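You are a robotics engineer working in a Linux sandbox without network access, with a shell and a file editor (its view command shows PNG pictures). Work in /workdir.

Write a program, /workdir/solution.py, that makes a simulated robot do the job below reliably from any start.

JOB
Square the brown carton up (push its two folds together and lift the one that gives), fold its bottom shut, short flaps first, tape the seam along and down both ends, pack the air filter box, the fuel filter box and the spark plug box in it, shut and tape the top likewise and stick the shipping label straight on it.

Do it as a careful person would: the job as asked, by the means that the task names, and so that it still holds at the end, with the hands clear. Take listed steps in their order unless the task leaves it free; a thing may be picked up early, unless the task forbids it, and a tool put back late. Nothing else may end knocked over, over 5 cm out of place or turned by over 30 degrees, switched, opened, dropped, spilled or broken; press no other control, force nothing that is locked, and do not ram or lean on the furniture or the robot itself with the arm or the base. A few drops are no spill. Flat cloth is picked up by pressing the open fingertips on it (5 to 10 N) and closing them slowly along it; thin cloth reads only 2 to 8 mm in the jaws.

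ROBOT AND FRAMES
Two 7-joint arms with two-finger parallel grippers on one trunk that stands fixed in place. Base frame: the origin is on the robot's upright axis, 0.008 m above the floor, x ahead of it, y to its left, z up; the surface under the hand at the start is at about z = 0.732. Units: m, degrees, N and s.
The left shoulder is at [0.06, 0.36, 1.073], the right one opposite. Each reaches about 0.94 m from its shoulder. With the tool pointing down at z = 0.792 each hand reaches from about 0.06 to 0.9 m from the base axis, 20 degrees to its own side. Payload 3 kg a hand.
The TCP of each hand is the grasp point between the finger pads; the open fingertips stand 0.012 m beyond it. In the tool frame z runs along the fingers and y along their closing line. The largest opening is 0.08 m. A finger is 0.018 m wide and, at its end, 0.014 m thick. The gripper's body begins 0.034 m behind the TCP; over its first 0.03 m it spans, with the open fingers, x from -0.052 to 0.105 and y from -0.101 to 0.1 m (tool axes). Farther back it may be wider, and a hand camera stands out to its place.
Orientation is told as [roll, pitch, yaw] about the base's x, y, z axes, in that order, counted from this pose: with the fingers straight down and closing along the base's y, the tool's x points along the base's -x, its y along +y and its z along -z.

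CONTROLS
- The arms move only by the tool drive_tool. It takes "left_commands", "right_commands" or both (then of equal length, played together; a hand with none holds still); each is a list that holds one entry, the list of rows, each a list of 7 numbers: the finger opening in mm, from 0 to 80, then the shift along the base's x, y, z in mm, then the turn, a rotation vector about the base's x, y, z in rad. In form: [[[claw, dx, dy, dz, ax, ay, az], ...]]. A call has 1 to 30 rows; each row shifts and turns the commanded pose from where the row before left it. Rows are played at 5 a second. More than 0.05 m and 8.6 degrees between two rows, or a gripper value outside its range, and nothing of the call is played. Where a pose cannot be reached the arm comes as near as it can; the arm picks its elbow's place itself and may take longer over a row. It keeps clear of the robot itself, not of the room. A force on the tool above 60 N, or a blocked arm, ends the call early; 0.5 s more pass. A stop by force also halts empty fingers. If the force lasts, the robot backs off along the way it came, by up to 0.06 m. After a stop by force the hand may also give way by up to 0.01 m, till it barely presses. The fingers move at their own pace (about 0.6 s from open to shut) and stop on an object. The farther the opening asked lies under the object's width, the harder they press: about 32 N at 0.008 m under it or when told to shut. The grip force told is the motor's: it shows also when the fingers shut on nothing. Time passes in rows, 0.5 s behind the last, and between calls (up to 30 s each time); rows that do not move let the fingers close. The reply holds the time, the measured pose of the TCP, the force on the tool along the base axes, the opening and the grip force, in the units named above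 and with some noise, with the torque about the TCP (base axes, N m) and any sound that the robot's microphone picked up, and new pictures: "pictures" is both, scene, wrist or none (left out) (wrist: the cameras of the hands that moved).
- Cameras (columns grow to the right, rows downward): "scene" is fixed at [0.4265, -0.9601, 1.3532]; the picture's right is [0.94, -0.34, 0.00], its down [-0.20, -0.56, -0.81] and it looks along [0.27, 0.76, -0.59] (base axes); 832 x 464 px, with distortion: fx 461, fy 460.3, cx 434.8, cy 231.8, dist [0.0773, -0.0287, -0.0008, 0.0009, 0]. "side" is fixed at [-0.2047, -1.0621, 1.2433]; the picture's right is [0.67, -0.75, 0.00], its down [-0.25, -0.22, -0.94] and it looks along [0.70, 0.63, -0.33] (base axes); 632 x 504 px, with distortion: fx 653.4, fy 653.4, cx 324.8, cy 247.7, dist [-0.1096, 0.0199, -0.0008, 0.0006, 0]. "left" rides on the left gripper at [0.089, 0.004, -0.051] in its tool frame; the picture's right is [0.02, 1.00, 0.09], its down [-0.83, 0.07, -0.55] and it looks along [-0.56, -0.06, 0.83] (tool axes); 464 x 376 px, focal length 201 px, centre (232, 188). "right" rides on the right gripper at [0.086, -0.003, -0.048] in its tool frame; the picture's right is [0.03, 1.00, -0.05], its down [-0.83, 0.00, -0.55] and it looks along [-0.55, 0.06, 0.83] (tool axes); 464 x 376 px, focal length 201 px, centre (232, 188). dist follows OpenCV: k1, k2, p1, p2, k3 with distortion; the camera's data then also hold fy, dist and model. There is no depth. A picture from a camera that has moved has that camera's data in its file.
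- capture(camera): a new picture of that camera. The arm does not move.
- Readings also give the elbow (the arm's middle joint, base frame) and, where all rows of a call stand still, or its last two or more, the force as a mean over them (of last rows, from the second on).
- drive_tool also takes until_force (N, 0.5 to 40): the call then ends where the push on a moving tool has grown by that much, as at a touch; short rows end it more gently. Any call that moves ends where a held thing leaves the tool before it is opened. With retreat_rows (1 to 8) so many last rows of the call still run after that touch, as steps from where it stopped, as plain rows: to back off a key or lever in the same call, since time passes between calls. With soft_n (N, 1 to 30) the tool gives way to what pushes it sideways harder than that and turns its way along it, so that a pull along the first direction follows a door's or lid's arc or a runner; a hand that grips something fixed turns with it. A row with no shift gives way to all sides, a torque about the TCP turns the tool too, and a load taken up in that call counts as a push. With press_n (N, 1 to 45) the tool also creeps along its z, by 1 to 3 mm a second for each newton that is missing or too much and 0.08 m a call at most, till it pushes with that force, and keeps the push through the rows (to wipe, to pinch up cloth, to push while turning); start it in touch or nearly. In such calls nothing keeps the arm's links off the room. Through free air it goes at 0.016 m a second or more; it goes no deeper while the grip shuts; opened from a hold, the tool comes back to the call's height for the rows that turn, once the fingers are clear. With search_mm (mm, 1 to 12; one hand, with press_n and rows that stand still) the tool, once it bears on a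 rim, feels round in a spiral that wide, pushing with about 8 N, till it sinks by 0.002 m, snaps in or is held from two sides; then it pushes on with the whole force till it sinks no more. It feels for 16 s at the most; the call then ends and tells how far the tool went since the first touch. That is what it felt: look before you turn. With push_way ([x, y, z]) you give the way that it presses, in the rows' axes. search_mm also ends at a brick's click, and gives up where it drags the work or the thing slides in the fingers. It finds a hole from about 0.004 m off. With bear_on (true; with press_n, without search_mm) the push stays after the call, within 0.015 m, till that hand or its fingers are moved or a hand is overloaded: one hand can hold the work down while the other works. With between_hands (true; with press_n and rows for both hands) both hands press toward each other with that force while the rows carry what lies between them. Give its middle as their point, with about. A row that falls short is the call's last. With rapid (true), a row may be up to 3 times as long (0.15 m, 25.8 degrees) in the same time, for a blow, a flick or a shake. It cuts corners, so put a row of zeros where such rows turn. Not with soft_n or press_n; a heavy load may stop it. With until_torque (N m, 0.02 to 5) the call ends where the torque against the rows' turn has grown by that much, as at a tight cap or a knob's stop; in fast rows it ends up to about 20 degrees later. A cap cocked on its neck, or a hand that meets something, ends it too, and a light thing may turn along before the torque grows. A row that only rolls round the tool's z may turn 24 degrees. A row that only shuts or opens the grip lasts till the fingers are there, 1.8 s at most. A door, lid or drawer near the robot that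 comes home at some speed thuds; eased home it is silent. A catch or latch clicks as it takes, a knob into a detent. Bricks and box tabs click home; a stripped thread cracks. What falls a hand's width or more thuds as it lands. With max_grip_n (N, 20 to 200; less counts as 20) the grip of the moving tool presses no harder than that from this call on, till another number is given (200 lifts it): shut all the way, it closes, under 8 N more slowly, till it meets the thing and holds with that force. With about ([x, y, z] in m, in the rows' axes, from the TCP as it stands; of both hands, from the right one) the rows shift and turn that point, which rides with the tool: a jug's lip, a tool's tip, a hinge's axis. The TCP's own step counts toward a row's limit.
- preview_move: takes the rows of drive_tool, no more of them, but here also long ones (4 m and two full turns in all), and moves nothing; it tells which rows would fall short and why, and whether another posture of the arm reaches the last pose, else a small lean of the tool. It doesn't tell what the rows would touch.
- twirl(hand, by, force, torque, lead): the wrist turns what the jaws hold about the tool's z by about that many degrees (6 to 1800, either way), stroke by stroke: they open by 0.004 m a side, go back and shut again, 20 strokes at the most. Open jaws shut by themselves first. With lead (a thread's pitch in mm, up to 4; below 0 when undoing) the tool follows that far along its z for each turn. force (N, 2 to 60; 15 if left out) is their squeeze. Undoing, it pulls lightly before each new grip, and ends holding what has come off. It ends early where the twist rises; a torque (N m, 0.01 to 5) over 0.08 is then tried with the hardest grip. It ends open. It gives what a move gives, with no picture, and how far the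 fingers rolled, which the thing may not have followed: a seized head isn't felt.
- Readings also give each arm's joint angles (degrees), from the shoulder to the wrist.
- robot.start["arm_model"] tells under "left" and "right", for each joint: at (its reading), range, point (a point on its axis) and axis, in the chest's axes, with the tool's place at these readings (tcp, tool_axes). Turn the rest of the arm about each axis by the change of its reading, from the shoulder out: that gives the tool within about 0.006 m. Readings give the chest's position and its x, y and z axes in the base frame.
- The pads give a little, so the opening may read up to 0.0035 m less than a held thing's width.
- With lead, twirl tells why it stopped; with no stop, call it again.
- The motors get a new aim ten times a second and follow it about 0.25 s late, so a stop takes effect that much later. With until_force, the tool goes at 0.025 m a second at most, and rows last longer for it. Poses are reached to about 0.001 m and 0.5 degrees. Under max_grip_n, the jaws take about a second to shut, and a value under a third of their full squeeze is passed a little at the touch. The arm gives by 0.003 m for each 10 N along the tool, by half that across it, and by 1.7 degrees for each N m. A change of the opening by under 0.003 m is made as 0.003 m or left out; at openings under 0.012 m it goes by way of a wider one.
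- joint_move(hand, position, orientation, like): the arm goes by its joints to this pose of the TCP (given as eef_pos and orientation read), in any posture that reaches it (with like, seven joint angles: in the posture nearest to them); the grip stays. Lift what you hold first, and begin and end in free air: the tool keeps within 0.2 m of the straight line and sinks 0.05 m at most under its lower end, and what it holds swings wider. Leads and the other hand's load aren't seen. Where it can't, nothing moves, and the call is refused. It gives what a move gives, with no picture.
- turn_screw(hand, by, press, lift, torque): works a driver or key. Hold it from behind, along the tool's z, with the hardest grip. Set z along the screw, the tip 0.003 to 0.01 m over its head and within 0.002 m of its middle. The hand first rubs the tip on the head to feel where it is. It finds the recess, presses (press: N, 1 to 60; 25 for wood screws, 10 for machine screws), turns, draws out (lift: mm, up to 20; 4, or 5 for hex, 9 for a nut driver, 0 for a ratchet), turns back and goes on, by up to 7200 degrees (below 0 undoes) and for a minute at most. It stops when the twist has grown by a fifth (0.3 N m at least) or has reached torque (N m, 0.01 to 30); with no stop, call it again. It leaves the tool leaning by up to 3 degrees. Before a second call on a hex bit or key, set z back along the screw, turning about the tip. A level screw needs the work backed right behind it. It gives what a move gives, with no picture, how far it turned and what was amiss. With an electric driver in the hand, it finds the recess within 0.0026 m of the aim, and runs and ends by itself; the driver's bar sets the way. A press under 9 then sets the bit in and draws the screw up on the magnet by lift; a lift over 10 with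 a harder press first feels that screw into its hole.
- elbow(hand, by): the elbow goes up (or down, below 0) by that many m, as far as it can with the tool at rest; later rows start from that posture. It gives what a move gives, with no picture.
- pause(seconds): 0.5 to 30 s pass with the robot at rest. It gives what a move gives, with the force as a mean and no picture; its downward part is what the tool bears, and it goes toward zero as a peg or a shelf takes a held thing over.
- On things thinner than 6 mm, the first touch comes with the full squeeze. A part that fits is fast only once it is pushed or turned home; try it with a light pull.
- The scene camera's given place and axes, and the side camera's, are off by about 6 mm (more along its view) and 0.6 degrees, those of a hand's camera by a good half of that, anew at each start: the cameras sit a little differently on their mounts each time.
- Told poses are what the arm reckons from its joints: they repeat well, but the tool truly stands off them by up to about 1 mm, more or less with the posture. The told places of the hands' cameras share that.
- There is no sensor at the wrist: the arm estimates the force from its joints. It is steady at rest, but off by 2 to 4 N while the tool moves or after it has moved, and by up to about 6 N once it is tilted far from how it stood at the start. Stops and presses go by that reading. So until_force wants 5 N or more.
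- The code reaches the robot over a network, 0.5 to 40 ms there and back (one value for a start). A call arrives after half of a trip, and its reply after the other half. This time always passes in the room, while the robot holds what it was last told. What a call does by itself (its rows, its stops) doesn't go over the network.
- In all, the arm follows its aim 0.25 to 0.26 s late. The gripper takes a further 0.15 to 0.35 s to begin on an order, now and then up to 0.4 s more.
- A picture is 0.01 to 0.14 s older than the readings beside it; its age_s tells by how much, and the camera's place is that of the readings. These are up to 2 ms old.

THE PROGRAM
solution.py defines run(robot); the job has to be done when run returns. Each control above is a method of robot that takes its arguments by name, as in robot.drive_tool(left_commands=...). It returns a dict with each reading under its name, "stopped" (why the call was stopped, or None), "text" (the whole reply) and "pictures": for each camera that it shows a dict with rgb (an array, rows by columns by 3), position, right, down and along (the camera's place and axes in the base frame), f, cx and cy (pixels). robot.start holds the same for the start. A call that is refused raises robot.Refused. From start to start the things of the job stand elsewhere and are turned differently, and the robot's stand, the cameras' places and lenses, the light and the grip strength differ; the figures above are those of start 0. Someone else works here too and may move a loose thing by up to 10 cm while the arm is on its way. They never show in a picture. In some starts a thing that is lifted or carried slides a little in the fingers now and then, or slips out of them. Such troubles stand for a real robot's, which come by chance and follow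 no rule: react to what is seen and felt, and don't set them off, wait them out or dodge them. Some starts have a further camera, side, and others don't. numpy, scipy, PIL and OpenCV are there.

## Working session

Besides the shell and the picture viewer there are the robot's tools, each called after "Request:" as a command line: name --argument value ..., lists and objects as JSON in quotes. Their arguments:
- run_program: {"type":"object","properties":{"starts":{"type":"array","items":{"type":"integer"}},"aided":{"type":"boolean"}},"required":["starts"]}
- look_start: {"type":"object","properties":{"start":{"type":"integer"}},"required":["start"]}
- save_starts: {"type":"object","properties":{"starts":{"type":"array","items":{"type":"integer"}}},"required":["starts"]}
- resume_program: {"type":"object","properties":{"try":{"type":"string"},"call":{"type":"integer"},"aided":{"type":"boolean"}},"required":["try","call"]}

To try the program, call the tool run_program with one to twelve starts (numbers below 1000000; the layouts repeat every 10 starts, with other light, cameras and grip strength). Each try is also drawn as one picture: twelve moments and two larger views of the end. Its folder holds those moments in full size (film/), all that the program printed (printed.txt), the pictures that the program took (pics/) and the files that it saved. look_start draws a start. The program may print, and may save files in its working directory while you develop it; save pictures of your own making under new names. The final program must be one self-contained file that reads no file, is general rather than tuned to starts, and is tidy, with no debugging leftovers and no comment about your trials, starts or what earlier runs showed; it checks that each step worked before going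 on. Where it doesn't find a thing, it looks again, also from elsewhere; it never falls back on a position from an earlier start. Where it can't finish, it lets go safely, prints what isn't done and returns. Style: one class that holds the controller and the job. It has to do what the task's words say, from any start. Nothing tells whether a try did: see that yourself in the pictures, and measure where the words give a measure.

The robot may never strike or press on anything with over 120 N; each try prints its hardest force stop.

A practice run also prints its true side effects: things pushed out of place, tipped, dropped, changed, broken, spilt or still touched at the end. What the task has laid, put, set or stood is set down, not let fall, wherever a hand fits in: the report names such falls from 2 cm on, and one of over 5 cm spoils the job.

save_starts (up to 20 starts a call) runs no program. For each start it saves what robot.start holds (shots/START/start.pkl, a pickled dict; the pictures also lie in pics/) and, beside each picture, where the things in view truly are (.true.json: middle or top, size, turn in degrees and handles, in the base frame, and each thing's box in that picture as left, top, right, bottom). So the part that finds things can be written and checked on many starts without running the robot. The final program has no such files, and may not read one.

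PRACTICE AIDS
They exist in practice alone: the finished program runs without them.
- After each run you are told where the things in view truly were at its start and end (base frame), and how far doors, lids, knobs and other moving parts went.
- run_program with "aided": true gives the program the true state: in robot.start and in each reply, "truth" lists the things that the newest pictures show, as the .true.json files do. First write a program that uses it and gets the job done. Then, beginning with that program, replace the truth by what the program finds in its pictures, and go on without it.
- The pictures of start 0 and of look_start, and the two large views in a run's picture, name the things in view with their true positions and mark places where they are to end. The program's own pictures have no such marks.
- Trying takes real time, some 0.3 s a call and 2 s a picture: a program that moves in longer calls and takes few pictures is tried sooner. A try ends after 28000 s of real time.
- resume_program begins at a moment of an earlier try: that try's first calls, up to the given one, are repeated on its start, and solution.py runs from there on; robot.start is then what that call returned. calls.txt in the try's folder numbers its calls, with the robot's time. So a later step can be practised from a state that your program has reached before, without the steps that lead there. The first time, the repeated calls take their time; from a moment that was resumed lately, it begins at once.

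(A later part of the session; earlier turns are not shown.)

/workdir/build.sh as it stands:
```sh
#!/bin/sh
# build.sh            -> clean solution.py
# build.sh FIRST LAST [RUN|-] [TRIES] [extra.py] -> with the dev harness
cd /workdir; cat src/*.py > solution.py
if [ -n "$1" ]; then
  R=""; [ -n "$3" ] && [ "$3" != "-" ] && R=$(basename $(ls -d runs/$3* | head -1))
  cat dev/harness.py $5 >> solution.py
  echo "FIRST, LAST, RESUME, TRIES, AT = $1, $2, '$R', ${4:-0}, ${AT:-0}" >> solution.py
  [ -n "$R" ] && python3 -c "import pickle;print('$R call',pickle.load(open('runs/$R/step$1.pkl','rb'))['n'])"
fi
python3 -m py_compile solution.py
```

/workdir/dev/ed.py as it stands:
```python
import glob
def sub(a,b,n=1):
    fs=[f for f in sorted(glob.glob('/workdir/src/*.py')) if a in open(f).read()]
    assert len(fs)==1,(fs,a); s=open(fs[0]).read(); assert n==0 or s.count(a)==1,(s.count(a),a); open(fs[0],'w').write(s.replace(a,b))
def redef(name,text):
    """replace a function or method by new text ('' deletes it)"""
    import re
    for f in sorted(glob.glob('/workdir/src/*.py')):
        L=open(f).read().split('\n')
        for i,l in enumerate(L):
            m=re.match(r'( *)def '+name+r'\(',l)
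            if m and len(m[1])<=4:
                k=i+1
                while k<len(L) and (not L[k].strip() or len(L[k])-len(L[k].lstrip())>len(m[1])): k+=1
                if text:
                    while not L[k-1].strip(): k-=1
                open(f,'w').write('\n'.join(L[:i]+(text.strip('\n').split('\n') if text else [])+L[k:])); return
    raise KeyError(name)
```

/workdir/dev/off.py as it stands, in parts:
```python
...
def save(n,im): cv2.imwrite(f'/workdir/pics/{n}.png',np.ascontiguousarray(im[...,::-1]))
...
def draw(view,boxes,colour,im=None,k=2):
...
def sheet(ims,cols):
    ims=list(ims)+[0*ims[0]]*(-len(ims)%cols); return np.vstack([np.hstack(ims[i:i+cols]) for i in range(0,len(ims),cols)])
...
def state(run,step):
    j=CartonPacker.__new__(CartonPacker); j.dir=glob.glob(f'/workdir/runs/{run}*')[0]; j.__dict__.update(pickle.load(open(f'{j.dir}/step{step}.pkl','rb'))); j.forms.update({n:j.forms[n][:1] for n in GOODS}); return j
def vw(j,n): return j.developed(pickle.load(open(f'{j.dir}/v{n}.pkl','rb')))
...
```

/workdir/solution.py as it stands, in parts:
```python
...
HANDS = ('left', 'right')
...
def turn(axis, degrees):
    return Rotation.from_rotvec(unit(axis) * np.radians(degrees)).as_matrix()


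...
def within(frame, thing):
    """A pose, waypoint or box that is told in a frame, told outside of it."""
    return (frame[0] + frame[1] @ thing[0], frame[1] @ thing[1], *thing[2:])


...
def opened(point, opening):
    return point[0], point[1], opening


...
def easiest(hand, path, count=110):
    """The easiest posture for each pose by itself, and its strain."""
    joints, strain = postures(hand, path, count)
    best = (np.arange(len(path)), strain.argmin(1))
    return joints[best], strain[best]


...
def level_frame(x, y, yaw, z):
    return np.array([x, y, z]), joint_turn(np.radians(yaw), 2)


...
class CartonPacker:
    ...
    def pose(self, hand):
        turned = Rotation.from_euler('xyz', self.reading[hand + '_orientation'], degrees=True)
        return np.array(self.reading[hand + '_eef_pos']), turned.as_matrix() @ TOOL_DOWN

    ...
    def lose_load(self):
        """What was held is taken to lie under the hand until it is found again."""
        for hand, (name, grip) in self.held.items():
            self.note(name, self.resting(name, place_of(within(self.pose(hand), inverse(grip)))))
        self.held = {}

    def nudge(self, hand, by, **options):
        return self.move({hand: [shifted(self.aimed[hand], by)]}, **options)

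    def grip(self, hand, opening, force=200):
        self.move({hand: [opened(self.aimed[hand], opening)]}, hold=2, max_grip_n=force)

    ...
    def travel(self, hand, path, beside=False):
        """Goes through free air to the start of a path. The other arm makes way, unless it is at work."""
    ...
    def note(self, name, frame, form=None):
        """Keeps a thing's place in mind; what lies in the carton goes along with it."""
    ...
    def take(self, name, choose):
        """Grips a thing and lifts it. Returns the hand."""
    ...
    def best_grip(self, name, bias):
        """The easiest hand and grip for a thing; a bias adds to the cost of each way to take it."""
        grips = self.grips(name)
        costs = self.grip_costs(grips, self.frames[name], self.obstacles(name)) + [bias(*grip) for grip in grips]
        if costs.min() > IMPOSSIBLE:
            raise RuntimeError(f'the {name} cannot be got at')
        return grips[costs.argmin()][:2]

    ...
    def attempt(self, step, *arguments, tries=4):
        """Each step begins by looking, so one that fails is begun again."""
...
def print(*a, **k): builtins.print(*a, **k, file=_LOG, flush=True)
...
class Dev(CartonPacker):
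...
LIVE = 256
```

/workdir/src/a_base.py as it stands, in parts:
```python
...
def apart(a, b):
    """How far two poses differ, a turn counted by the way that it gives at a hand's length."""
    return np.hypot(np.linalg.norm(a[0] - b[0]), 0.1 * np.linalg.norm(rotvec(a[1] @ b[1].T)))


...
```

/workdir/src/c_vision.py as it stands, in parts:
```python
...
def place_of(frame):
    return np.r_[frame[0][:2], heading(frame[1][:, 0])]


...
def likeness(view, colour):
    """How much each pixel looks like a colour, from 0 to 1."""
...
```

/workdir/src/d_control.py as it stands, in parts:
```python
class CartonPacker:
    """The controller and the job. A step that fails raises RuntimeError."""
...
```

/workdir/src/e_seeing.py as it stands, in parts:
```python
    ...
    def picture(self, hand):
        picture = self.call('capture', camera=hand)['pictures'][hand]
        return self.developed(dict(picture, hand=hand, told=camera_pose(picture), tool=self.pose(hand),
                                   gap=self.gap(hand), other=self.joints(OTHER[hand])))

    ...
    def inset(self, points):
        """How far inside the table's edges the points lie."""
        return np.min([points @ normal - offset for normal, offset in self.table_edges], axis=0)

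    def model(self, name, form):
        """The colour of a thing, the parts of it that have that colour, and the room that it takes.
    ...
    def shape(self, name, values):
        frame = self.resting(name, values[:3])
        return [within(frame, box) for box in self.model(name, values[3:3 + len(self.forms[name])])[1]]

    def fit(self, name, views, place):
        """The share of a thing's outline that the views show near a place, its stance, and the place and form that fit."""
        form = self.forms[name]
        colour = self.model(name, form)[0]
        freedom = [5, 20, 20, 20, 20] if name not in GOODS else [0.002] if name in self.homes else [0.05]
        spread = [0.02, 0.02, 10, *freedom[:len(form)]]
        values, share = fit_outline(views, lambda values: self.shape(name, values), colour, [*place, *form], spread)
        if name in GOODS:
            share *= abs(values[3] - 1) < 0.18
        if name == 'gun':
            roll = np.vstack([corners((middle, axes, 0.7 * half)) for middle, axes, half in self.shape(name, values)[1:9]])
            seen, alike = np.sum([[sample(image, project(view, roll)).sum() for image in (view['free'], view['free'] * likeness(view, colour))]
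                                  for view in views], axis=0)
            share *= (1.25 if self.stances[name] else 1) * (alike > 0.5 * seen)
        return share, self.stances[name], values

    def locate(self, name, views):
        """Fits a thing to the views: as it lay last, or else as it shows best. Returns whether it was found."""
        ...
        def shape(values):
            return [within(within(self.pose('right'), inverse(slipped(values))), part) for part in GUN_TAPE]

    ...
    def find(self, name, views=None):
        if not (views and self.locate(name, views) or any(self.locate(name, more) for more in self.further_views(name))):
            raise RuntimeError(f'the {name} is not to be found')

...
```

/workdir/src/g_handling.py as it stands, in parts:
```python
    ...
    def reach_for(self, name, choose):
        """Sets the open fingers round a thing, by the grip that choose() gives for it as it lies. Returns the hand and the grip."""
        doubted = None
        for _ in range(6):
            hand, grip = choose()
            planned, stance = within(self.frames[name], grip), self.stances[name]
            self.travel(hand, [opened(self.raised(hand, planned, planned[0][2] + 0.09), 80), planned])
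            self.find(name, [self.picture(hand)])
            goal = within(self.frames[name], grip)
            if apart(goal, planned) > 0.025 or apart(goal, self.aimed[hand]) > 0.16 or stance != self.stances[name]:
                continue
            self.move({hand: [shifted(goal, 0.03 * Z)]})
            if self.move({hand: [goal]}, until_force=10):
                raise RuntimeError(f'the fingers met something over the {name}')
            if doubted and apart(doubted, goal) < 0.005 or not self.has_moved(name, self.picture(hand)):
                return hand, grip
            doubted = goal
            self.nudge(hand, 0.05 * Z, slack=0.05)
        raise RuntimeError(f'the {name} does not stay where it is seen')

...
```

Request:
resume_program --try "100_start35" --call 256 --aided true

```text
start 35: the program ran to its end; ended at 768 s after 102 calls; force stops 0; side effects: none; picture: runs/105_start35/film.png
truly, at the start (base frame, m): brown carton middle [0.7, -0.161, 0.742], turned -59.0 degrees; air filter box middle [0.595, 0.088, 0.761], turned 113.0 degrees; brown carton inside top [0.662, -0.184, 0.818], turned -59.0 degrees; fuel filter box middle [0.834, 0.032, 0.761], turned 166.0 degrees; spark plug box middle [0.685, 0.201, 0.755], turned -113.0 degrees; shipping label middle [0.905, 0.224, 0.815], turned -95.0 degrees; brown carton left bottom flap middle [0.609, -0.174, 0.748], turned to 0.0 degrees (shut 90.0, open 0.0); brown carton front bottom flap middle [0.624, -0.207, 0.742], turned to 0.0 degrees (shut 90.0, open 0.0); label feeder middle [0.931, 0.222, 0.777], turned -95.0 degrees; brown carton back bottom flap middle [0.701, -0.335, 0.751], turned to 0.0 degrees (shut 90.0, open 0.0); brown carton right bottom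 flap middle [0.723, -0.363, 0.744], turned to -0.0 degrees (shut 90.0, open 0.0); brown carton left wall middle [0.682, -0.131, 0.748], turned to 2.0 degrees (shut 90.0, open 0.0); brown carton back wall middle [0.777, -0.289, 0.751], turned to 178.0 degrees (shut 90.0, open 0.0); brown carton right wall middle [0.796, -0.319, 0.744], turned to 2.0 degrees (shut 90.0, open 0.0); brown carton left top flap middle [0.755, -0.087, 0.748], turned to 0.0 degrees (shut 90.0, open 0.0); brown carton front top flap middle [0.776, -0.115, 0.742], turned to 0.0 degrees (shut 90.0, open 0.0)
truly, at the end (base frame, m): brown carton middle [0.604, -0.078, 0.866], turned -20.0 degrees; air filter box middle [0.588, 0.336, 0.761], turned 114.0 degrees; fuel filter box middle [0.827, 0.337, 0.761], turned 166.0 degrees; spark plug box middle [0.732, 0.311, 0.755], turned -113.0 degrees; shipping label middle [0.905, 0.224, 0.815], turned -95.0 degrees; red tape gun middle [0.875, -0.535, 0.769], turned 0.0 degrees; brown carton front bottom flap middle [0.615, -0.049, 0.94], turned to 53.2 degrees (shut 90.0, open 0.0); brown carton right bottom flap middle [0.704, -0.03, 0.913], turned to 89.4 degrees (shut 90.0, open 0.0); brown carton right wall middle [0.739, -0.045, 0.866], turned to 87.4 degrees (shut 90.0, open 0.0); brown carton back bottom flap middle [0.653, 0.036, 0.94], turned to 53.1 degrees (shut 90.0, open 0.0); brown carton left bottom flap middle [0.564, 0.017, 0.91], turned to 94.3 degrees (shut 90.0, open 0.0); brown carton front top flap middle [0.605, -0.077, 0.777], turned to 0.9 degrees (shut 90.0, open 0.0); brown carton left wall middle [0.529, 0.032, 0.866], turned to 87.4 degrees (shut 90.0, open 0.0); brown carton right top flap middle [0.738, -0.045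, 0.781], turned to 0.8 degrees (shut 90.0, open 0.0); brown carton back wall middle [0.663, 0.064, 0.866], turned to 92.6 degrees (shut 90.0, open 0.0); brown carton left top flap middle [0.529, 0.032, 0.781], turned to 0.1 degrees (shut 90.0, open 0.0)
truly, parts that move: brown carton left bottom flap turns from 90 (shut) to 0 (open) degrees: 0 at the start, 0 to 94.3 on the way, 94.3 at the end; brown carton front bottom flap turns from 90 (shut) to 0 (open) degrees: 0 at the start, 0 to 53.2 on the way, 53.2 at the end; brown carton back bottom flap turns from 90 (shut) to 0 (open) degrees: 0 at the start, 0 to 53.1 on the way, 53.1 at the end; brown carton right bottom flap turns from 90 (shut) to 0 (open) degrees: -0 at the start, -0 to 89.4 on the way, 89.4 at the end; brown carton left wall turns from 90 (shut) to 0 (open) degrees: 2 at the start, 2 to 87.4 on the way, 87.4 at the end; brown carton back wall turns from 90 (shut) to 0 (open) degrees: 178 at the start, 92.6 to 178 on the way, 92.6 at the end; brown carton right wall turns from 90 (shut) to 0 (open) degrees: 2 at the start, 2 to 87.4 on the way, 87.4 at the end; brown carton left top flap turns from 90 (shut) to 0 (open) degrees: 0 at the start, 0 to 0.1 on the way, 0.1 at the end
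```

```bash
cd /workdir && cut -c1-190 runs/105_start35/log.txt | head -60
```

```text
STEP 9 p (call 256, t 571, cpu 0)
  [261] gun v[259, 261] [0.0, 0.13, 0.19, 0.19] NOT FOUND
  [269] gun v[263, 265, 267, 269] [0.0, 0.1, 0.72, 0.26] [  1.009  -0.236 160.891] [] true at [-1.2 -4.  21.5] yaw 1.1
  [269] drag gun to [  0.835  -0.336 160.891]
  [271] gun v[271] [0.68] [  1.013  -0.233 163.36 ] [] true at [ 2.2  0.3 21.5] yaw -1.4
  [280] gun v[280] [0.66] [  0.858  -0.305 176.725] [] true at [ 1.5  0.5 21.5] yaw -1.7
  [282] gun v[282] [0.66] [  0.857  -0.306 175.717] [] true at [ 1.1 -1.  21.5] yaw -0.7
   [291] drive_tool F4 stopped in row 4 (right hand): the held thing left the tool; the commanded pose is now the measured one ['heard: thud']
clear_away: it slipped out of the fingers
  [300] gun v[298, 300] [0.83] [  0.796  -0.367 -86.89 ] [] true at [ 1.4  3.1 21.5] yaw -2.1
  [303] gun v[303] [0.69] [  0.8    -0.367 -88.977] [] true at [ 0.5 -0.6 21.5] yaw -0.0
  [314] gun v[314] [0.75, 0.77, 0.1] NOT FOUND
  [318] gun v[316, 318] [0.95] [ 0.805 -0.561 90.385] [] true at [ 0.7  1.4 29.5] yaw 0.6
  [320] gun v[320] [0.91] [ 0.804 -0.56  90.217] [] true at [-0.4 -0.3 29.5] yaw 0.8
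  [328] gun v[328] [0.91] [ 0.804 -0.56  90.22 ] [] true at [-0.4 -0.2 29.5] yaw 0.8
  [337] gun v[337] [1.0] [ 0.782 -0.552  0.098] [] true at [-0.9 -0.3 29.5] yaw -0.1
=== let fall 90 0 337
  [339] gun v[339] [1.0] [ 0.782 -0.552  0.144] [] true at [-1.2 -0.4 29.5] yaw -0.1
  [347] gun v[347] [1.0] [ 0.782 -0.552  0.1  ] [] true at [-1.  -0.3 29.5] yaw -0.1
practise: a place is out of reach of the right hand
  [358] gun v[358] [1.0] [ 0.782 -0.552  0.02 ] [] true at [-0.4 -1.  29.5] yaw -0.0
RuntimeError: a place is out of reach of the right hand
```

```bash
cd /workdir && ./rp.py 105_start35 283 313 | cut -c1-200; cat rp.py | head -20
```

```text
283 drive L[0.647 0.352 1.059][ -8  51 169] F[ 0 -3  2] g79.9/0 R[ 0.841 -0.305  0.796][  0  10 176] F[-2  0  1] g59.8/0 
284 drive R[ 0.84  -0.304  0.766][  0  10 176] F[-2  1  2] g59.8/0 
286 drive R[ 0.84  -0.304  0.766][  0  10 175] F[-1  2  2] g22.0/60 
287 drive R[ 0.84  -0.305  0.791][  0  10 176] F[-2  2 -3] g22.0/61 
288 drive R[ 0.84  -0.306  0.939][  0  10 176] F[-2  1 -2] g22.0/61 
289 drive R[ 0.815 -0.363  0.94 ][  7   1 -24] F[-1  1 -3] g22.0/60 
290 drive R[ 0.807 -0.379  0.94 ][  0  10 -90] F[ 0  1 -3] g22.0/60 
291 drive R[ 0.806 -0.38   0.798][  0  10 -90] F[0 0 1] g0.0/47 stopped in row 4 (right hand): the held thing left heard: thud
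292 drive L[0.616 0.354 1.103][ -8  51 169] F[ 0 -3  2] g79.9/0 
293 drive R[ 0.806 -0.38   0.798][  0  10 -90] F[0 0 0] g20.2/0 
294 drive R[ 0.806 -0.387  0.857][  0  10 -90] F[-1  0  0] g20.2/0 
295 joint R[ 0.451 -0.42   1.04 ][0 0 0] F[-1  2  1] g20.2/0 
296 drive R[ 0.451 -0.42   1.04 ][0 0 0] F[-1  2  1] g79.6/0 
297 joint L[ 0.641 -0.287  1.012][  9 -26 -70] F[ 2 -1  2] g79.9/0 
299 joint R[ 0.726 -0.616  1.013][  4 -24  57] F[0 0 2] g79.6/0 
301 joint L[0.45 0.42 1.04][0 0 0] F[ 1 -1  0] g79.9/0 
302 joint R[ 0.794 -0.326  0.855][  0  -8 -87] F[-3  0  2] g79.6/0 
304 drive R[ 0.799 -0.327  0.796][  0  -8 -89] F[-1  1  2] g59.4/0 
305 drive R[ 0.798 -0.328  0.765][  0  -8 -89] F[-2  0  1] g59.4/0 
307 drive R[ 0.798 -0.327  0.765][  0  -8 -89] F[-3  0  2] g22.0/62 
308 drive R[ 0.799 -0.328  0.79 ][  0  -8 -89] F[-2  0 -2] g22.0/62 
309 drive R[ 0.799 -0.328  1.063][  0 -60 -89] F[-3  2 -2] g22.0/19 
310 drive R[ 0.801 -0.446  1.006][  0   0 -89] F[-1  2  0] g22.0/19 
311 drive R[ 0.804 -0.618  0.77 ][  0   0 -89] F[-1  2  0] g22.0/18 
312 drive R[ 0.804 -0.618  0.77 ][  0   0 -89] F[-1  1  1] g60.1/0 
313 drive R[ 0.803 -0.618  0.86 ][  0   0 -89] F[-2  1  2] g79.9/0 
#!/usr/bin/env python3
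# rp.py RUN a b : replies of calls a..b
import sys,glob,pickle,numpy as np
np.set_printoptions(precision=3,suppress=True,linewidth=200)
f=open(glob.glob(f'/workdir/runs/{sys.argv[1]}*')[0]+'/replies.pkl','rb'); a,b=map(int,sys.argv[2:4]); last={}
while True:
    try: n,c,r=pickle.load(f)
    except EOFError: break
    if isinstance(r,str) or 'left_eef_pos' not in r: continue
    if a<=n<=b and c!='capture':
        print(n,c[:5],*[f"{h[0].upper()}{np.array(r[h+'_eef_pos'])}{np.round(r[h+'_orientation']).astype(int)} F{np.round(r[h+'_ft_force']).astype(int)} g{r[h+'_finger_gap']*1000:.1f}/{r[h+'_grasp_force']:.0f}"+(f" q{np.round(r[h+'_joint angles']).astype(int)}" if len(sys.argv)>4 else '') for h in('left','right') if n==a or np.abs(np.r_[r[h+'_eef_pos'],r[h+'_finger_gap']]-np.r_[last[h+'_eef_pos'],last[h+'_finger_gap']]).max()>0.0008],(r['stopped'] or '')[:50],*[l for l in r['text'].splitlines() if 'heard' in l])
    last=r
```

```bash
cd /workdir && cat > dev/x2.py <<'E'
def patch(self):
    self.reading = self.robot.start; self.aimed = {h: (*self.pose(h), 80) for h in HANDS}; self.n = LIVE; self.held = {}
    self.note('gun', level_frame(0.782, -0.552, 0, self.table))
Dev.patch = patch
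def practise(self):
    for roll, pitch, h in ((90, 0, 0.115), (-80, -22, 0.115), (80, 60, 0.22), (100, 20, 0.16)):
        print('=== let fall', roll, pitch, self.n)
        try:
            self.take('gun', lambda: self.best_grip('gun', lambda hand, grip, r: np.inf if r else 0))
            P = [opened(within((np.array([0.78, -0.55, self.table + h]) - 0.08 * turn(Z, yaw) @ X, turn(Z, yaw) @ turn(Y, pitch) @ turn(X, roll)), self.held['right'][1]), 0) for yaw in range(-180, 180, 15)]
            self.travel('right', [P[easiest('right', P)[1].argmin()]])
            self.lose_load(); self.grip('right', 80); self.nudge('right', -0.06 * self.aimed['right'][1][:, 2])
        except RuntimeError as e: print(e)
        self.attempt(self.clear_away, 'gun', tries=2)
Dev.steps = lambda self: [('p', self.practise)] * 10
Dev.practise = practise
E
./build.sh 9 9 100_start35 1 dev/x2.py; echo "LIVE = 337" >> solution.py
```

```text
100_start35 call 241
```

Request:
resume_program --try "105_start35" --call 337 --aided true

```text
start 35: the program ran to its end; ended at 890 s after 69 calls; force stops 0; side effects: tape gun on the floor; picture: runs/106_start35/film.png
truly, at the start (base frame, m): brown carton middle [0.7, -0.161, 0.742], turned -59.0 degrees; air filter box middle [0.595, 0.088, 0.761], turned 113.0 degrees; brown carton inside top [0.662, -0.184, 0.818], turned -59.0 degrees; fuel filter box middle [0.834, 0.032, 0.761], turned 166.0 degrees; spark plug box middle [0.685, 0.201, 0.755], turned -113.0 degrees; shipping label middle [0.905, 0.224, 0.815], turned -95.0 degrees; brown carton left bottom flap middle [0.609, -0.174, 0.748], turned to 0.0 degrees (shut 90.0, open 0.0); brown carton front bottom flap middle [0.624, -0.207, 0.742],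 turned to 0.0 degrees (shut 90.0, open 0.0); label feeder middle [0.931, 0.222, 0.777], turned -95.0 degrees; brown carton back bottom flap middle [0.701, -0.335, 0.751], turned to 0.0 degrees (shut 90.0, open 0.0); brown carton right bottom flap middle [0.723, -0.363, 0.744], turned to -0.0 degrees (shut 90.0, open 0.0); brown carton left wall middle [0.682, -0.131, 0.748], turned to 2.0 degrees (shut 90.0, open 0.0); brown carton back wall middle [0.777, -0.289, 0.751], turned to 178.0 degrees (shut 90.0, open 0.0); brown carton right wall middle [0.796, -0.319, 0.744], turned to 2.0 degrees (shut 90.0, open 0.0); brown carton left top flap middle [0.755, -0.087, 0.748], turned to 0.0 degrees (shut 90.0, open 0.0); brown carton front top flap middle [0.776, -0.115, 0.742], turned to 0.0 degrees (shut 90.0, open 0.0)
truly, at the end (base frame, m): brown carton middle [0.604, -0.078, 0.866], turned -20.0 degrees; air filter box middle [0.588, 0.336, 0.761], turned 114.0 degrees; brown carton inside top [0.631, -0.005, 0.911], turned -20.0 degrees; fuel filter box middle [0.827, 0.337, 0.761], turned 166.0 degrees; spark plug box middle [0.732, 0.311, 0.755], turned -113.0 degrees; shipping label middle [0.905, 0.224, 0.815], turned -95.0 degrees; brown carton back bottom flap middle [0.653, 0.036, 0.94], turned to 53.1 degrees (shut 90.0, open 0.0); brown carton left bottom flap middle [0.564, 0.017, 0.91], turned to 94.3 degrees (shut 90.0, open 0.0); brown carton left wall middle [0.529, 0.032, 0.866], turned to 87.4 degrees (shut 90.0, open 0.0); brown carton back wall middle [0.663, 0.064, 0.866], turned to 92.6 degrees (shut 90.0, open 0.0); brown carton front bottom flap middle [0.615, -0.049, 0.94], turned to 53.2 degrees (shut 90.0, open 0.0); brown carton right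 bottom flap middle [0.704, -0.03, 0.913], turned to 89.4 degrees (shut 90.0, open 0.0); brown carton left top flap middle [0.529, 0.032, 0.781], turned to 0.1 degrees (shut 90.0, open 0.0)
truly, parts that move: brown carton left bottom flap turns from 90 (shut) to 0 (open) degrees: 0 at the start, 0 to 94.3 on the way, 94.3 at the end; brown carton front bottom flap turns from 90 (shut) to 0 (open) degrees: 0 at the start, 0 to 53.2 on the way, 53.2 at the end; brown carton back bottom flap turns from 90 (shut) to 0 (open) degrees: 0 at the start, 0 to 53.1 on the way, 53.1 at the end; brown carton right bottom flap turns from 90 (shut) to 0 (open) degrees: -0 at the start, -0 to 89.4 on the way, 89.4 at the end; brown carton left wall turns from 90 (shut) to 0 (open) degrees: 2 at the start, 2 to 87.4 on the way, 87.4 at the end; brown carton back wall turns from 90 (shut) to 0 (open) degrees: 178 at the start, 92.6 to 178 on the way, 92.6 at the end; brown carton right wall turns from 90 (shut) to 0 (open) degrees: 2 at the start, 2 to 87.4 on the way, 87.4 at the end; brown carton left top flap turns from 90 (shut) to 0 (open) degrees: 0 at the start, 0 to 0.1 on the way, 0.1 at the end
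```

```bash
cd /workdir && cut -c1-190 runs/106_start35/log.txt | head -70
```

```text
STEP 9 p (call 337, t 743, cpu 0)
=== let fall 90 0 337
  [339] gun v[339] [0.0, 0.0] NOT FOUND
  [343] gun v[341, 343] [0.0] NOT FOUND
  [351] gun v[345, 347, 349, 351] [0.0] NOT FOUND
  [359] gun v[353, 355, 357, 359] [0.0] NOT FOUND
the gun is not to be found
  [364] gun v[362, 364] [0.0] NOT FOUND
  [372] gun v[366, 368, 370, 372] [0.0] NOT FOUND
  [380] gun v[374, 376, 378, 380] [0.0] NOT FOUND
clear_away: the gun is not to be found
  [386] gun v[384, 386] [0.0] NOT FOUND
  [394] gun v[388, 390, 392, 394] [0.0] NOT FOUND
  [402] gun v[396, 398, 400, 402] [0.0] NOT FOUND
clear_away: the gun is not to be found
practise: the gun is not to be found
RuntimeError: the gun is not to be found
```

```bash
cd /workdir && ./rp.py 106_start35 338 341 | cut -c1-200; sed -n '283,296p;305,315p' runs/106_start35/calls.txt | cut -c1-150; cat runs/106_start35/printed.txt | tail -5 | cut -c1-300
```

```text
338 drive L[ 0.648 -0.274  1.008][  8 -24 -69] F[ 1 -1 -1] g79.9/0 R[ 0.834 -0.553  0.858][ 0 -8  0] F[-2  2  0] g79.6/0 
340 drive L[ 0.677 -0.274  1.019][ 19 -30 -76] F[ 1 -3  1] g79.9/0 
283 630.5 s drive_tool
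284 632.2 s drive_tool
285 632.2 s capture
286 634.8 s drive_tool
287 636.7 s drive_tool
288 638.3 s drive_tool
289 645.1 s drive_tool
290 647.7 s drive_tool
291 649.2 s drive_tool
292 650.8 s drive_tool
293 652.0 s drive_tool
294 653.3 s drive_tool
295 656.5 s joint_move
296 658.0 s drive_tool
305 677.5 s drive_tool
306 677.6 s capture
307 680.0 s drive_tool
308 681.1 s drive_tool
309 687.8 s drive_tool
310 694.3 s drive_tool
311 700.6 s drive_tool
312 702.1 s drive_tool
313 703.5 s drive_tool
314 703.5 s capture
315 712.4 s joint_move
```

```bash
cd /workdir && sed -i '1,4d' dev/x2.py && ./build.sh 9 9 100_start38 1 dev/x2.py; python3 -c "
exec(open('/workdir/dev/off.py').read())
j=state('100_start38',9); print(place_of(j.frames['gun']), j.inset(np.array([0.78,-0.55,0])), place_of(j.frames['board']))"; grep -m3 -o "g22.0/[0-9]*" <(./rp.py 100_start38 200 300)
```

```text
100_start38 call 251
[ 0.616 -0.752 46.11 ] 0.3091241986125227 [ 0.969 -0.355 -4.411]
g22.0/59
g22.0/59
g22.0/59
```

```bash
cd /workdir && sed -i 's/0.78, -0.55/0.7, -0.6/' dev/x2.py && ./build.sh 9 9 100_start38 1 dev/x2.py
```

```text
100_start38 call 251
```

Request:
resume_program --try "100_start38" --call 251 --aided true

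```text
start 38: the program ran to its end; ended at 1283 s after 250 calls; force stops 0; side effects: none; picture: runs/107_start38/film.png
truly, at the start (base frame, m): brown carton middle [0.662, -0.298, 0.745], turned -68.0 degrees; air filter box middle [0.61, 0.009, 0.763], turned 96.0 degrees; brown carton inside top [0.62, -0.314, 0.822], turned -68.0 degrees; fuel filter box middle [0.884, -0.201, 0.763], turned -73.0 degrees; spark plug box middle [0.716, -0.054, 0.757], turned -37.0 degrees; shipping label middle [0.905, -0.04, 0.819], turned -90.0 degrees; brown carton front bottom flap middle [0.579, -0.331, 0.745], turned to 0.0 degrees (shut 90.0, open 0.0); brown carton left bottom flap middle [0.57, -0.297, 0.752], turned to 0.0 degrees (shut 90.0, open 0.0); brown carton back bottom flap middle [0.634, -0.47, 0.754], turned to 0.0 degrees (shut 90.0, open 0.0); brown carton right bottom flap middle [0.65, -0.501, 0.748], turned to -0.0 degrees (shut 90.0, open 0.0); brown carton left wall middle [0.649, -0.265, 0.752], turned to 2.0 degrees (shut 90.0, open 0.0); brown carton back wall middle [0.717, -0.438, 0.754], turned to 178.0 degrees (shut 90.0, open 0.0); brown carton right wall middle [0.729, -0.47, 0.748], turned to 2.0 degrees (shut 90.0, open 0.0); brown carton left top flap middle [0.728, -0.234, 0.752], turned to 0.0 degrees (shut 90.0, open 0.0); brown carton front top flap middle [0.744, -0.266, 0.745], turned to 0.0 degrees (shut 90.0, open 0.0); brown carton back top flap middle [0.799, -0.405, 0.754], turned to 0.0 degrees (shut 90.0, open 0.0)
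truly, at the end (base frame, m): brown carton middle [0.619, -0.163, 0.87], turned -13.0 degrees; air filter box middle [0.733, 0.24, 0.763], turned 95.0 degrees; brown carton inside top [0.636, -0.089, 0.914], turned -13.0 degrees; fuel filter box middle [0.54, -0.481, 0.763], turned -73.0 degrees; spark plug box middle [0.853, 0.119, 0.757], turned -21.0 degrees; shipping label middle [0.905, -0.04, 0.819], turned -90.0 degrees; red tape gun middle [0.718, -0.689, 0.772], turned -123.0 degrees; brown carton front bottom flap middle [0.626, -0.133, 0.943], turned to 53.3 degrees (shut 90.0, open 0.0); brown carton left bottom flap middle [0.567, -0.074, 0.917], turned to 89.1 degrees (shut 90.0, open 0.0); brown carton front top flap middle [0.619, -0.163, 0.781], turned to 0.3 degrees (shut 90.0, open 0.0); brown carton right bottom flap middle [0.712, -0.105, 0.915], turned to 93.1 degrees (shut 90.0, open 0.0); brown carton left wall middle [0.531, -0.063, 0.87], turned to 87.4 degrees (shut 90.0, open 0.0); brown carton back bottom flap middle [0.653, -0.045, 0.943], turned to 53.3 degrees (shut 90.0, open 0.0); brown carton right wall middle [0.748, -0.115, 0.87], turned to 87.4 degrees (shut 90.0, open 0.0); brown carton left top flap middle [0.531, -0.063, 0.785], turned to -0.0 degrees (shut 90.0, open 0.0); brown carton right top flap middle [0.748, -0.115, 0.785], turned to 0.0 degrees (shut 90.0, open 0.0)
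truly, parts that move: brown carton front bottom flap turns from 90 (shut) to 0 (open) degrees: 0 at the start, -87.8 to 90.3 on the way, 53.3 at the end; brown carton left bottom flap turns from 90 (shut) to 0 (open) degrees: 0 at the start, 0 to 146.7 on the way, 89.1 at the end; brown carton back bottom flap turns from 90 (shut) to 0 (open) degrees: 0 at the start, -87.5 to 90.4 on the way, 53.3 at the end; brown carton right bottom flap turns from 90 (shut) to 0 (open) degrees: -0 at the start, -0 to 153.1 on the way, 93.1 at the end; brown carton left wall turns from 90 (shut) to 0 (open) degrees: 2 at the start, 2 to 135 on the way, 87.4 at the end; brown carton back wall turns from 90 (shut) to 0 (open) degrees: 178 at the start, 45 to 178 on the way, 92.6 at the end; brown carton right wall turns from 90 (shut) to 0 (open) degrees: 2 at the start, 2 to 135 on the way, 87.4 at the end; brown carton left top flap turns from 90 (shut) to 0 (open) degrees: 0 at the start, 0 to 0 on the way, -0 at the end
```

```bash
cd /workdir && cut -c1-170 runs/107_start38/log.txt | head -70
```

```text
STEP 9 p (call 251, t 562, cpu 1)
=== let fall 90 0 251
  [253] gun v[253] [1.0] [ 0.619 -0.749 46.893] [] true at [-4.5  0.4 28. ] yaw 0.1
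  [261] gun v[261] [1.0] [ 0.62  -0.749 47.071] [] true at [-4.5  1.1 28. ] yaw -0.1
  [275] gun v[272, 275] [0.04, 0.15, 0.14, 0.14] NOT FOUND
  [283] gun v[277, 279, 281, 283] [0.04, 0.43, 0.68] [ 0.534 -0.578 44.911] [] true at [-0.2  2.1 20. ] yaw -0.9
  [285] gun v[285] [0.9] [ 0.53  -0.578 44.058] [] true at [ 1.5  2.9 20. ] yaw -0.1
  [296] gun v[296] [0.89] [ 0.679 -0.572 57.955] [] true at [-2.3  1.4 21. ] yaw 0.0
  [298] gun v[298] [0.93] [ 0.677 -0.575 57.773] [] true at [ 1.4 -0.9 21. ] yaw 0.2
  [309] gun v[309] [0.75, 1.0, 0.13] NOT FOUND
  [315] gun v[313, 315] [0.83] [   0.78    -0.412 -123.529] [] true at [ 0.7  0.  28. ] yaw 0.5
  [318] gun v[318] [0.99] [   0.782   -0.412 -123.824] [] true at [ 1.7 -1.1 28. ] yaw 0.8
  [328] gun v[328] [0.99] [   0.756   -0.6   -123.917] [] true at [ 1.2 -0.9 28. ] yaw 0.9
=== let fall -80 -22 328
  [330] gun v[330] [0.68, 1.0, 0.25, 0.24, 0.27] NOT FOUND
  [336] gun v[334, 336] [0.78, 0.79, 0.2, 0.37, 0.19] [   0.757   -0.599 -124.186] [] true at [ 2.1 -0.6 28. ] yaw 1.2
  [339] gun v[339] [0.72, 1.0, 0.28, 0.22, 0.31] NOT FOUND
  [345] gun v[343, 345] [0.79, 0.79, 0.21, 0.35, 0.16] [   0.757   -0.6   -124.34 ] [] true at [ 1.4 -1.1 28. ] yaw 1.3
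  [348] gun v[348] [0.7, 1.0, 0.19, 0.24, 0.29] NOT FOUND
  [354] gun v[352, 354] [0.77, 0.77, 0.2, 0.34, 0.21] [   0.756   -0.601 -124.013] [] true at [ 0.9 -0.7 28. ] yaw 1.0
  [357] gun v[357] [0.68, 1.0, 0.2, 0.23, 0.3] NOT FOUND
  [363] gun v[361, 363] [0.8] [   0.756   -0.6   -124.082] [] true at [ 1.7 -0.4 28. ] yaw 1.1
  [366] gun v[366] [0.7, 1.0, 0.25, 0.21, 0.32] NOT FOUND
  [372] gun v[370, 372] [0.77, 0.78, 0.21, 0.37, 0.15] [   0.756   -0.6   -124.104] [] true at [ 1.1 -0.2 28. ] yaw 1.1
  [375] gun v[375] [0.72, 1.0, 0.28, 0.19, 0.3] NOT FOUND
  [381] gun v[379, 381] [0.77, 0.78, 0.19, 0.35, 0.17] [   0.756   -0.6   -124.047] [] true at [ 1.1 -0.6 28. ] yaw 1.0
the gun does not stay where it is seen
  [385] gun v[383, 385] [0.8] [   0.756   -0.6   -124.152] [] true at [ 1.2 -0.7 28. ] yaw 1.2
=== let fall 80 60 385
  [388] gun v[388] [0.7, 0.95, 0.26, 0.24, 0.29] NOT FOUND
  [394] gun v[392, 394] [0.76, 0.76, 0.2, 0.37, 0.22] [   0.757   -0.6   -124.388] [] true at [ 1.6 -1.  28. ] yaw 1.4
  [397] gun v[397] [0.72, 1.0, 0.25, 0.23, 0.3] NOT FOUND
  [403] gun v[401, 403] [0.78, 0.78, 0.21, 0.37, 0.15] [   0.756   -0.601 -124.136] [] true at [ 0.8 -0.6 28. ] yaw 1.1
  [406] gun v[406] [0.68, 1.0, 0.26, 0.26, 0.32] NOT FOUND
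  [412] gun v[410, 412] [0.78, 0.8, 0.2, 0.34, 0.2] [   0.756   -0.6   -123.891] [] true at [ 1.3 -0.3 28. ] yaw 0.9
  [415] gun v[415] [0.73, 1.0, 0.23, 0.2, 0.29] NOT FOUND
  [421] gun v[419, 421] [0.77, 0.78, 0.2, 0.39, 0.18] [   0.756   -0.6   -124.124] [] true at [ 1.5 -0.7 28. ] yaw 1.1
  [424] gun v[424] [0.65, 1.0, 0.27, 0.24, 0.26] NOT FOUND
  [430] gun v[428, 430] [0.77, 0.8, 0.2, 0.37, 0.18] [   0.757   -0.6   -124.156] [] true at [ 1.9 -0.8 28. ] yaw 1.2
  [433] gun v[433] [0.64, 1.0, 0.25, 0.23, 0.26] NOT FOUND
  [439] gun v[437, 439] [0.8] [   0.756   -0.6   -124.053] [] true at [ 1.1 -0.5 28. ] yaw 1.1
the gun does not stay where it is seen
  [443] gun v[441, 443] [0.78, 0.79, 0.2, 0.37, 0.2] [   0.756   -0.6   -124.171] [] true at [ 1.3 -0.7 28. ] yaw 1.2
=== let fall 100 20 443
  [446] gun v[446] [0.68, 1.0, 0.17, 0.21, 0.31] NOT FOUND
  [452] gun v[450, 452] [0.76, 0.77, 0.19, 0.36, 0.17] [   0.756   -0.601 -124.19 ] [] true at [ 0.8 -0.5 28. ] yaw 1.2
  [455] gun v[455] [0.69, 1.0, 0.28, 0.22, 0.28] NOT FOUND
  [461] gun v[459, 461] [0.79, 0.8, 0.19, 0.36, 0.19] [   0.756   -0.601 -123.806] [] true at [ 0.5 -0.4 28. ] yaw 0.8
  [464] gun v[464] [0.66, 1.0, 0.27, 0.24, 0.27] NOT FOUND
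  [470] gun v[468, 470] [0.77, 0.77, 0.19, 0.36, 0.17] [   0.756   -0.6   -124.234] [] true at [ 1.1 -0.7 28. ] yaw 1.2
  [473] gun v[473] [0.72, 1.0, 0.25, 0.24, 0.29] NOT FOUND
  [479] gun v[477, 479] [0.79, 0.79, 0.19, 0.35, 0.18] [   0.756   -0.601 -123.861] [] true at [ 0.1 -0.6 28. ] yaw 0.9
  [482] gun v[482] [0.69, 1.0, 0.26, 0.27, 0.27] NOT FOUND
  [488] gun v[486, 488] [0.8] [   0.756   -0.6   -124.247] [] true at [ 1.1 -0.9 28. ] yaw 1.2
  [491] gun v[491] [0.68, 1.0, 0.26, 0.22, 0.27] NOT FOUND
  [497] gun v[495, 497] [0.77, 0.78, 0.2, 0.37, 0.19] [   0.757   -0.6   -124.275] [] true at [ 1.5 -0.9 28. ] yaw 1.3
the gun does not stay where it is seen
  [501] gun v[499, 501] [0.8, 0.81, 0.18, 0.37, 0.16] [   0.756   -0.6   -123.995] [] true at [ 1.8 -0.3 28. ] yaw 1.0
END (call 501, t 1283, cpu 224)
```

```bash
cd /workdir && cat > /tmp/a.py <<'E'
exec(open('/workdir/dev/off.py').read())
j=state('100_start38',9); j.dir=glob.glob('/workdir/runs/107*')[0]
ims=[]
for n in (330,334,336):
    v=vw(j,n); ims.append(draw(v,j.shape('gun',np.array([0.756,-0.6,-124])),'red',k=1))
for n in (330,334,336):
    v=vw(j,n); ims.append((np.dstack([likeness(v,'red')]*2+[1-v['free']])*255).astype(np.uint8))
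save('o',sheet(ims,3))
E
python3 /tmp/a.py
```

```text
(no output)
```

View /workdir/pics/o.png

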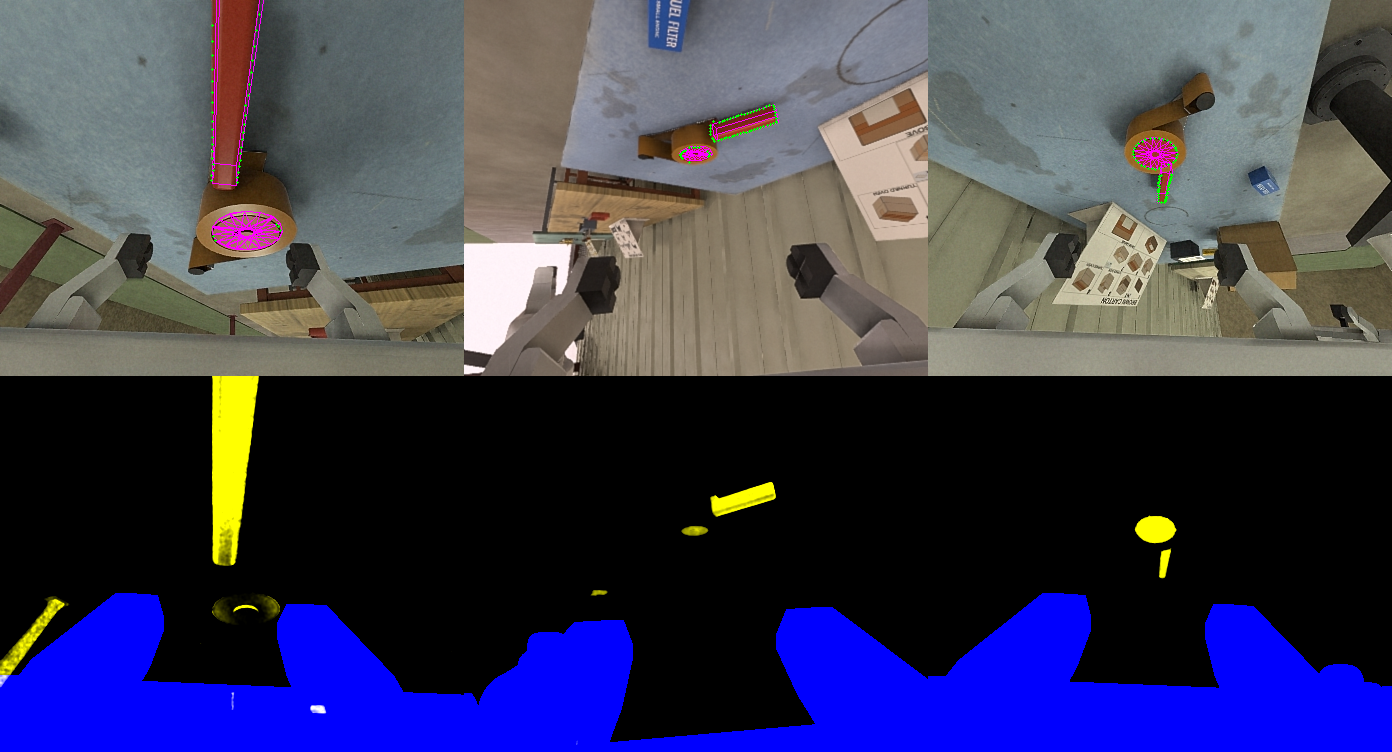

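```bash
cd /workdir && cat > /tmp/e.py <<'E'
exec(open('/workdir/dev/ed.py').read())
sub("view['free'] * likeness(view, colour))]\n","view['free'] * likeness(view, 'any'))]\n")
sub("(alike > 0.5 * seen)","(alike > 0.8 * seen)")
sub("""        colour = self.model(name, form)[0]
        freedom =""","""        freedom =""")
sub("self.shape(name, values), colour, [*place, *form], spread)","self.shape(name, values), self.model(name, form)[0], [*place, *form], spread)")
sub("""        doubted = None
        for _ in range(6):""","""        doubted, confirmed = None, False
        for _ in range(8):""")
sub("""            self.find(name, [self.picture(hand)])
            goal = within(self.frames[name], grip)
            if apart(goal, planned) > 0.025 or apart(goal, self.aimed[hand]) > 0.16 or stance != self.stances[name]:
""","""            if not self.locate(name, [self.picture(hand)]) and not confirmed:
                self.find(name)
                confirmed = apart(within(self.frames[name], grip), planned) < 0.01
                continue
            goal = within(self.frames[name], grip)
            if apart(goal, planned) > 0.025 or stance != self.stances[name]:
""")
E
python3 /tmp/e.py; cat > /tmp/a.py <<'E'
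exec(open('/workdir/dev/off.py').read())
j=state('100_start35',9); j.dir=glob.glob('/workdir/runs/104*')[0]
_f=CartonPacker.fit
def fit(s,*a):
    r=_f(s,*a); print(f'({r[1]}:{r[0]:.2f})',end=' '); return r
CartonPacker.fit=fit
for ns in ([263,265,267,269],[271],[281],[283],[285,287],[289,292,294,296],[298]):
    print(ns,end=' '); ok=j.locate('gun',[vw(j,n) for n in ns]); print(ok,j.stances['gun'],place_of(j.frames['gun']))
j=state('100_start38',9); j.dir=glob.glob('/workdir/runs/107*')[0]
for ns in ([272,275],[277,279,281,283],[285],[296],[298],[309],[313,315],[328],[330],[334,336]):
    print(ns,end=' '); ok=j.locate('gun',[vw(j,n) for n in ns]); print(ok,j.stances['gun'],place_of(j.frames['gun']))
E
python3 /tmp/a.py; sed -i 's/((90, 0, 0.115), (-80, -22, 0.115), (80, 60, 0.22), (100, 20, 0.16))/((84, 0, 0.1), (-86, -22, 0.1), (80, 60, 0.22), (-100, 20, 0.16))/' dev/x2.py;  ./build.sh 9 9 100_start38 1 dev/x2.py
```

```text
[263, 265, 267, 269] (0:0.00) (0:0.00) (2:0.91) (3:0.28) True 2 [  1.009  -0.236 161.041]
[271] (2:0.85) True 2 [  1.013  -0.233 163.445]
[281] (2:0.00) (0:0.00) (1:0.13) (2:0.82) (3:0.00) True 2 [  0.816  -0.236 162.916]
[283] (2:0.00) (0:0.00) (1:0.14) (2:0.00) (3:0.20) False 2 [  0.816  -0.236 162.916]
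[285, 287] (2:0.65) (0:0.00) True 2 [  0.817  -0.234 164.537]
[289, 292, 294, 296] (2:0.87) True 2 [  0.816  -0.235 163.524]
[298] (2:0.00) (0:0.00) (1:0.15) (2:0.00) (3:0.26) False 2 [  0.816  -0.235 163.524]
[272, 275] (0:0.00) (0:0.00) (1:0.17) (3:0.17) False 0 [ 0.616 -0.752 46.11 ]
[277, 279, 281, 283] (0:0.00) (0:0.00) (2:0.00) False 0 [ 0.616 -0.752 46.11 ]
[285] (0:0.00) (0:0.00) (1:0.00) (2:1.12) (3:0.17) True 2 [ 0.53  -0.578 44.059]
[296] (2:0.00) (0:0.00) (1:0.18) (2:1.12) (3:0.00) True 2 [ 0.68  -0.572 57.957]
[298] (2:1.17) True 2 [ 0.677 -0.575 57.773]
[309] (2:0.00) (0:0.00) (3:0.00) False 2 [ 0.677 -0.575 57.773]
[313, 315] (2:0.00) (0:0.83) (1:0.00) (2:0.40) (3:0.25) True 0 [   0.78    -0.413 -123.534]
[328] (0:0.00) (0:0.99) (1:0.00) (2:0.17) (3:0.26) True 0 [   0.756   -0.6   -123.92 ]
[330] (0:0.68) (0:0.00) (1:0.00) (2:0.29) (3:0.00) True 0 [   0.752   -0.605 -123.192]
[334, 336] (0:0.79) (0:0.79) (1:0.00) (2:0.46) (3:0.00) True 0 [   0.757   -0.6   -124.173]
100_start38 call 251
```

Request:
resume_program --try "100_start38" --call 251 --aided true

```text
start 38: the program ran to its end; ended at 703 s after 72 calls; force stops 0; side effects: tape gun on the floor; picture: runs/108_start38/film.png
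truly, at the start (base frame, m): brown carton middle [0.662, -0.298, 0.745], turned -68.0 degrees; air filter box middle [0.61, 0.009, 0.763], turned 96.0 degrees; brown carton inside top [0.62, -0.314, 0.822], turned -68.0 degrees; fuel filter box middle [0.884, -0.201, 0.763], turned -73.0 degrees; spark plug box middle [0.716, -0.054, 0.757], turned -37.0 degrees; shipping label middle [0.905, -0.04, 0.819], turned -90.0 degrees; brown carton front bottom flap middle [0.579, -0.331, 0.745], turned to 0.0 degrees (shut 90.0, open 0.0); brown carton left bottom flap middle [0.57, -0.297, 0.752], turned to 0.0 degrees (shut 90.0, open 0.0); brown carton back bottom flap middle [0.634, -0.47, 0.754], turned to 0.0 degrees (shut 90.0, open 0.0); brown carton right bottom flap middle [0.65, -0.501, 0.748], turned to -0.0 degrees (shut 90.0, open 0.0); brown carton left wall middle [0.649, -0.265, 0.752], turned to 2.0 degrees (shut 90.0, open 0.0); brown carton back wall middle [0.717, -0.438, 0.754], turned to 178.0 degrees (shut 90.0, open 0.0); brown carton right wall middle [0.729, -0.47, 0.748], turned to 2.0 degrees (shut 90.0, open 0.0); brown carton left top flap middle [0.728, -0.234, 0.752], turned to 0.0 degrees (shut 90.0, open 0.0); brown carton front top flap middle [0.744, -0.266, 0.745], turned to 0.0 degrees (shut 90.0, open 0.0); brown carton back top flap middle [0.799, -0.405, 0.754], turned to 0.0 degrees (shut 90.0, open 0.0)
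truly, at the end (base frame, m): brown carton middle [0.619, -0.163, 0.87], turned -13.0 degrees; air filter box middle [0.733, 0.24, 0.763], turned 95.0 degrees; brown carton inside top [0.636, -0.089, 0.914], turned -13.0 degrees; fuel filter box middle [0.54, -0.481, 0.763], turned -73.0 degrees; spark plug box middle [0.853, 0.119, 0.757], turned -21.0 degrees; shipping label middle [0.905, -0.04, 0.819], turned -90.0 degrees; brown carton front bottom flap middle [0.626, -0.133, 0.943], turned to 53.3 degrees (shut 90.0, open 0.0); brown carton back bottom flap middle [0.653, -0.045, 0.943], turned to 53.3 degrees (shut 90.0, open 0.0); brown carton left bottom flap middle [0.567, -0.074, 0.917], turned to 89.1 degrees (shut 90.0, open 0.0); brown carton back wall middle [0.66, -0.015, 0.87], turned to 92.6 degrees (shut 90.0, open 0.0); brown carton left wall middle [0.531, -0.063, 0.87], turned to 87.4 degrees (shut 90.0, open 0.0); brown carton right bottom flap middle [0.712, -0.105, 0.915], turned to 93.1 degrees (shut 90.0, open 0.0)
truly, parts that move: brown carton front bottom flap turns from 90 (shut) to 0 (open) degrees: 0 at the start, 0 to 53.3 on the way, 53.3 at the end; brown carton left bottom flap turns from 90 (shut) to 0 (open) degrees: 0 at the start, 0 to 89.1 on the way, 89.1 at the end; brown carton back bottom flap turns from 90 (shut) to 0 (open) degrees: 0 at the start, 0 to 53.3 on the way, 53.3 at the end; brown carton right bottom flap turns from 90 (shut) to 0 (open) degrees: -0 at the start, -0 to 93.1 on the way, 93.1 at the end; brown carton left wall turns from 90 (shut) to 0 (open) degrees: 2 at the start, 2 to 87.4 on the way, 87.4 at the end; brown carton back wall turns from 90 (shut) to 0 (open) degrees: 178 at the start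, 92.6 to 178 on the way, 92.6 at the end; brown carton right wall turns from 90 (shut) to 0 (open) degrees: 2 at the start, 2 to 87.4 on the way, 87.4 at the end; brown carton left top flap turns from 90 (shut) to 0 (open) degrees: 0 at the start, 0 to 0 on the way, -0 at the end
```

```bash
cd /workdir && cut -c1-150 runs/108_start38/log.txt | tr -s ' ' | head -50
```

```text
STEP 9 p (call 251, t 562, cpu 0)
=== let fall 84 0 251
 [253] gun v[253] [1.0] [ 0.619 -0.75 46.662] [] true at [-4. 0.5 28. ] yaw 0.3
 [261] gun v[261] [1.0] [ 0.62 -0.75 46.523] [] true at [-4.1 0.9 28. ] yaw 0.5
 [273] joint_move F2 ['heard: thud']
 [277] gun v[275, 277] [0.0, 0.59] NOT FOUND
 [286] gun v[280, 282, 284, 286] [0.0, 0.0] NOT FOUND
 [294] gun v[288, 290, 292, 294] [0.0, 0.0] NOT FOUND
clear_away: the gun is not to be found
 [302] gun v[300, 302] [0.0, 0.49] NOT FOUND
 [311] gun v[305, 307, 309, 311] [0.0] NOT FOUND
 [319] gun v[313, 315, 317, 319] [0.0, 0.0] NOT FOUND
clear_away: the gun is not to be found
practise: the gun is not to be found
RuntimeError: the gun is not to be found
```

```bash
cd /workdir && cat > /tmp/e.py <<'E'
exec(open('/workdir/dev/ed.py').read())
sub("share *= (1.25 if self.stances[name] else 1) * (alike > 0.8 * seen)","share *= 1.25 * (seen > 0) if self.stances[name] else alike > 0.8 * seen")
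E
python3 /tmp/e.py; python3 /tmp/a.py | grep -c False; ./build.sh 0 23 - 4
```

```text
2
```

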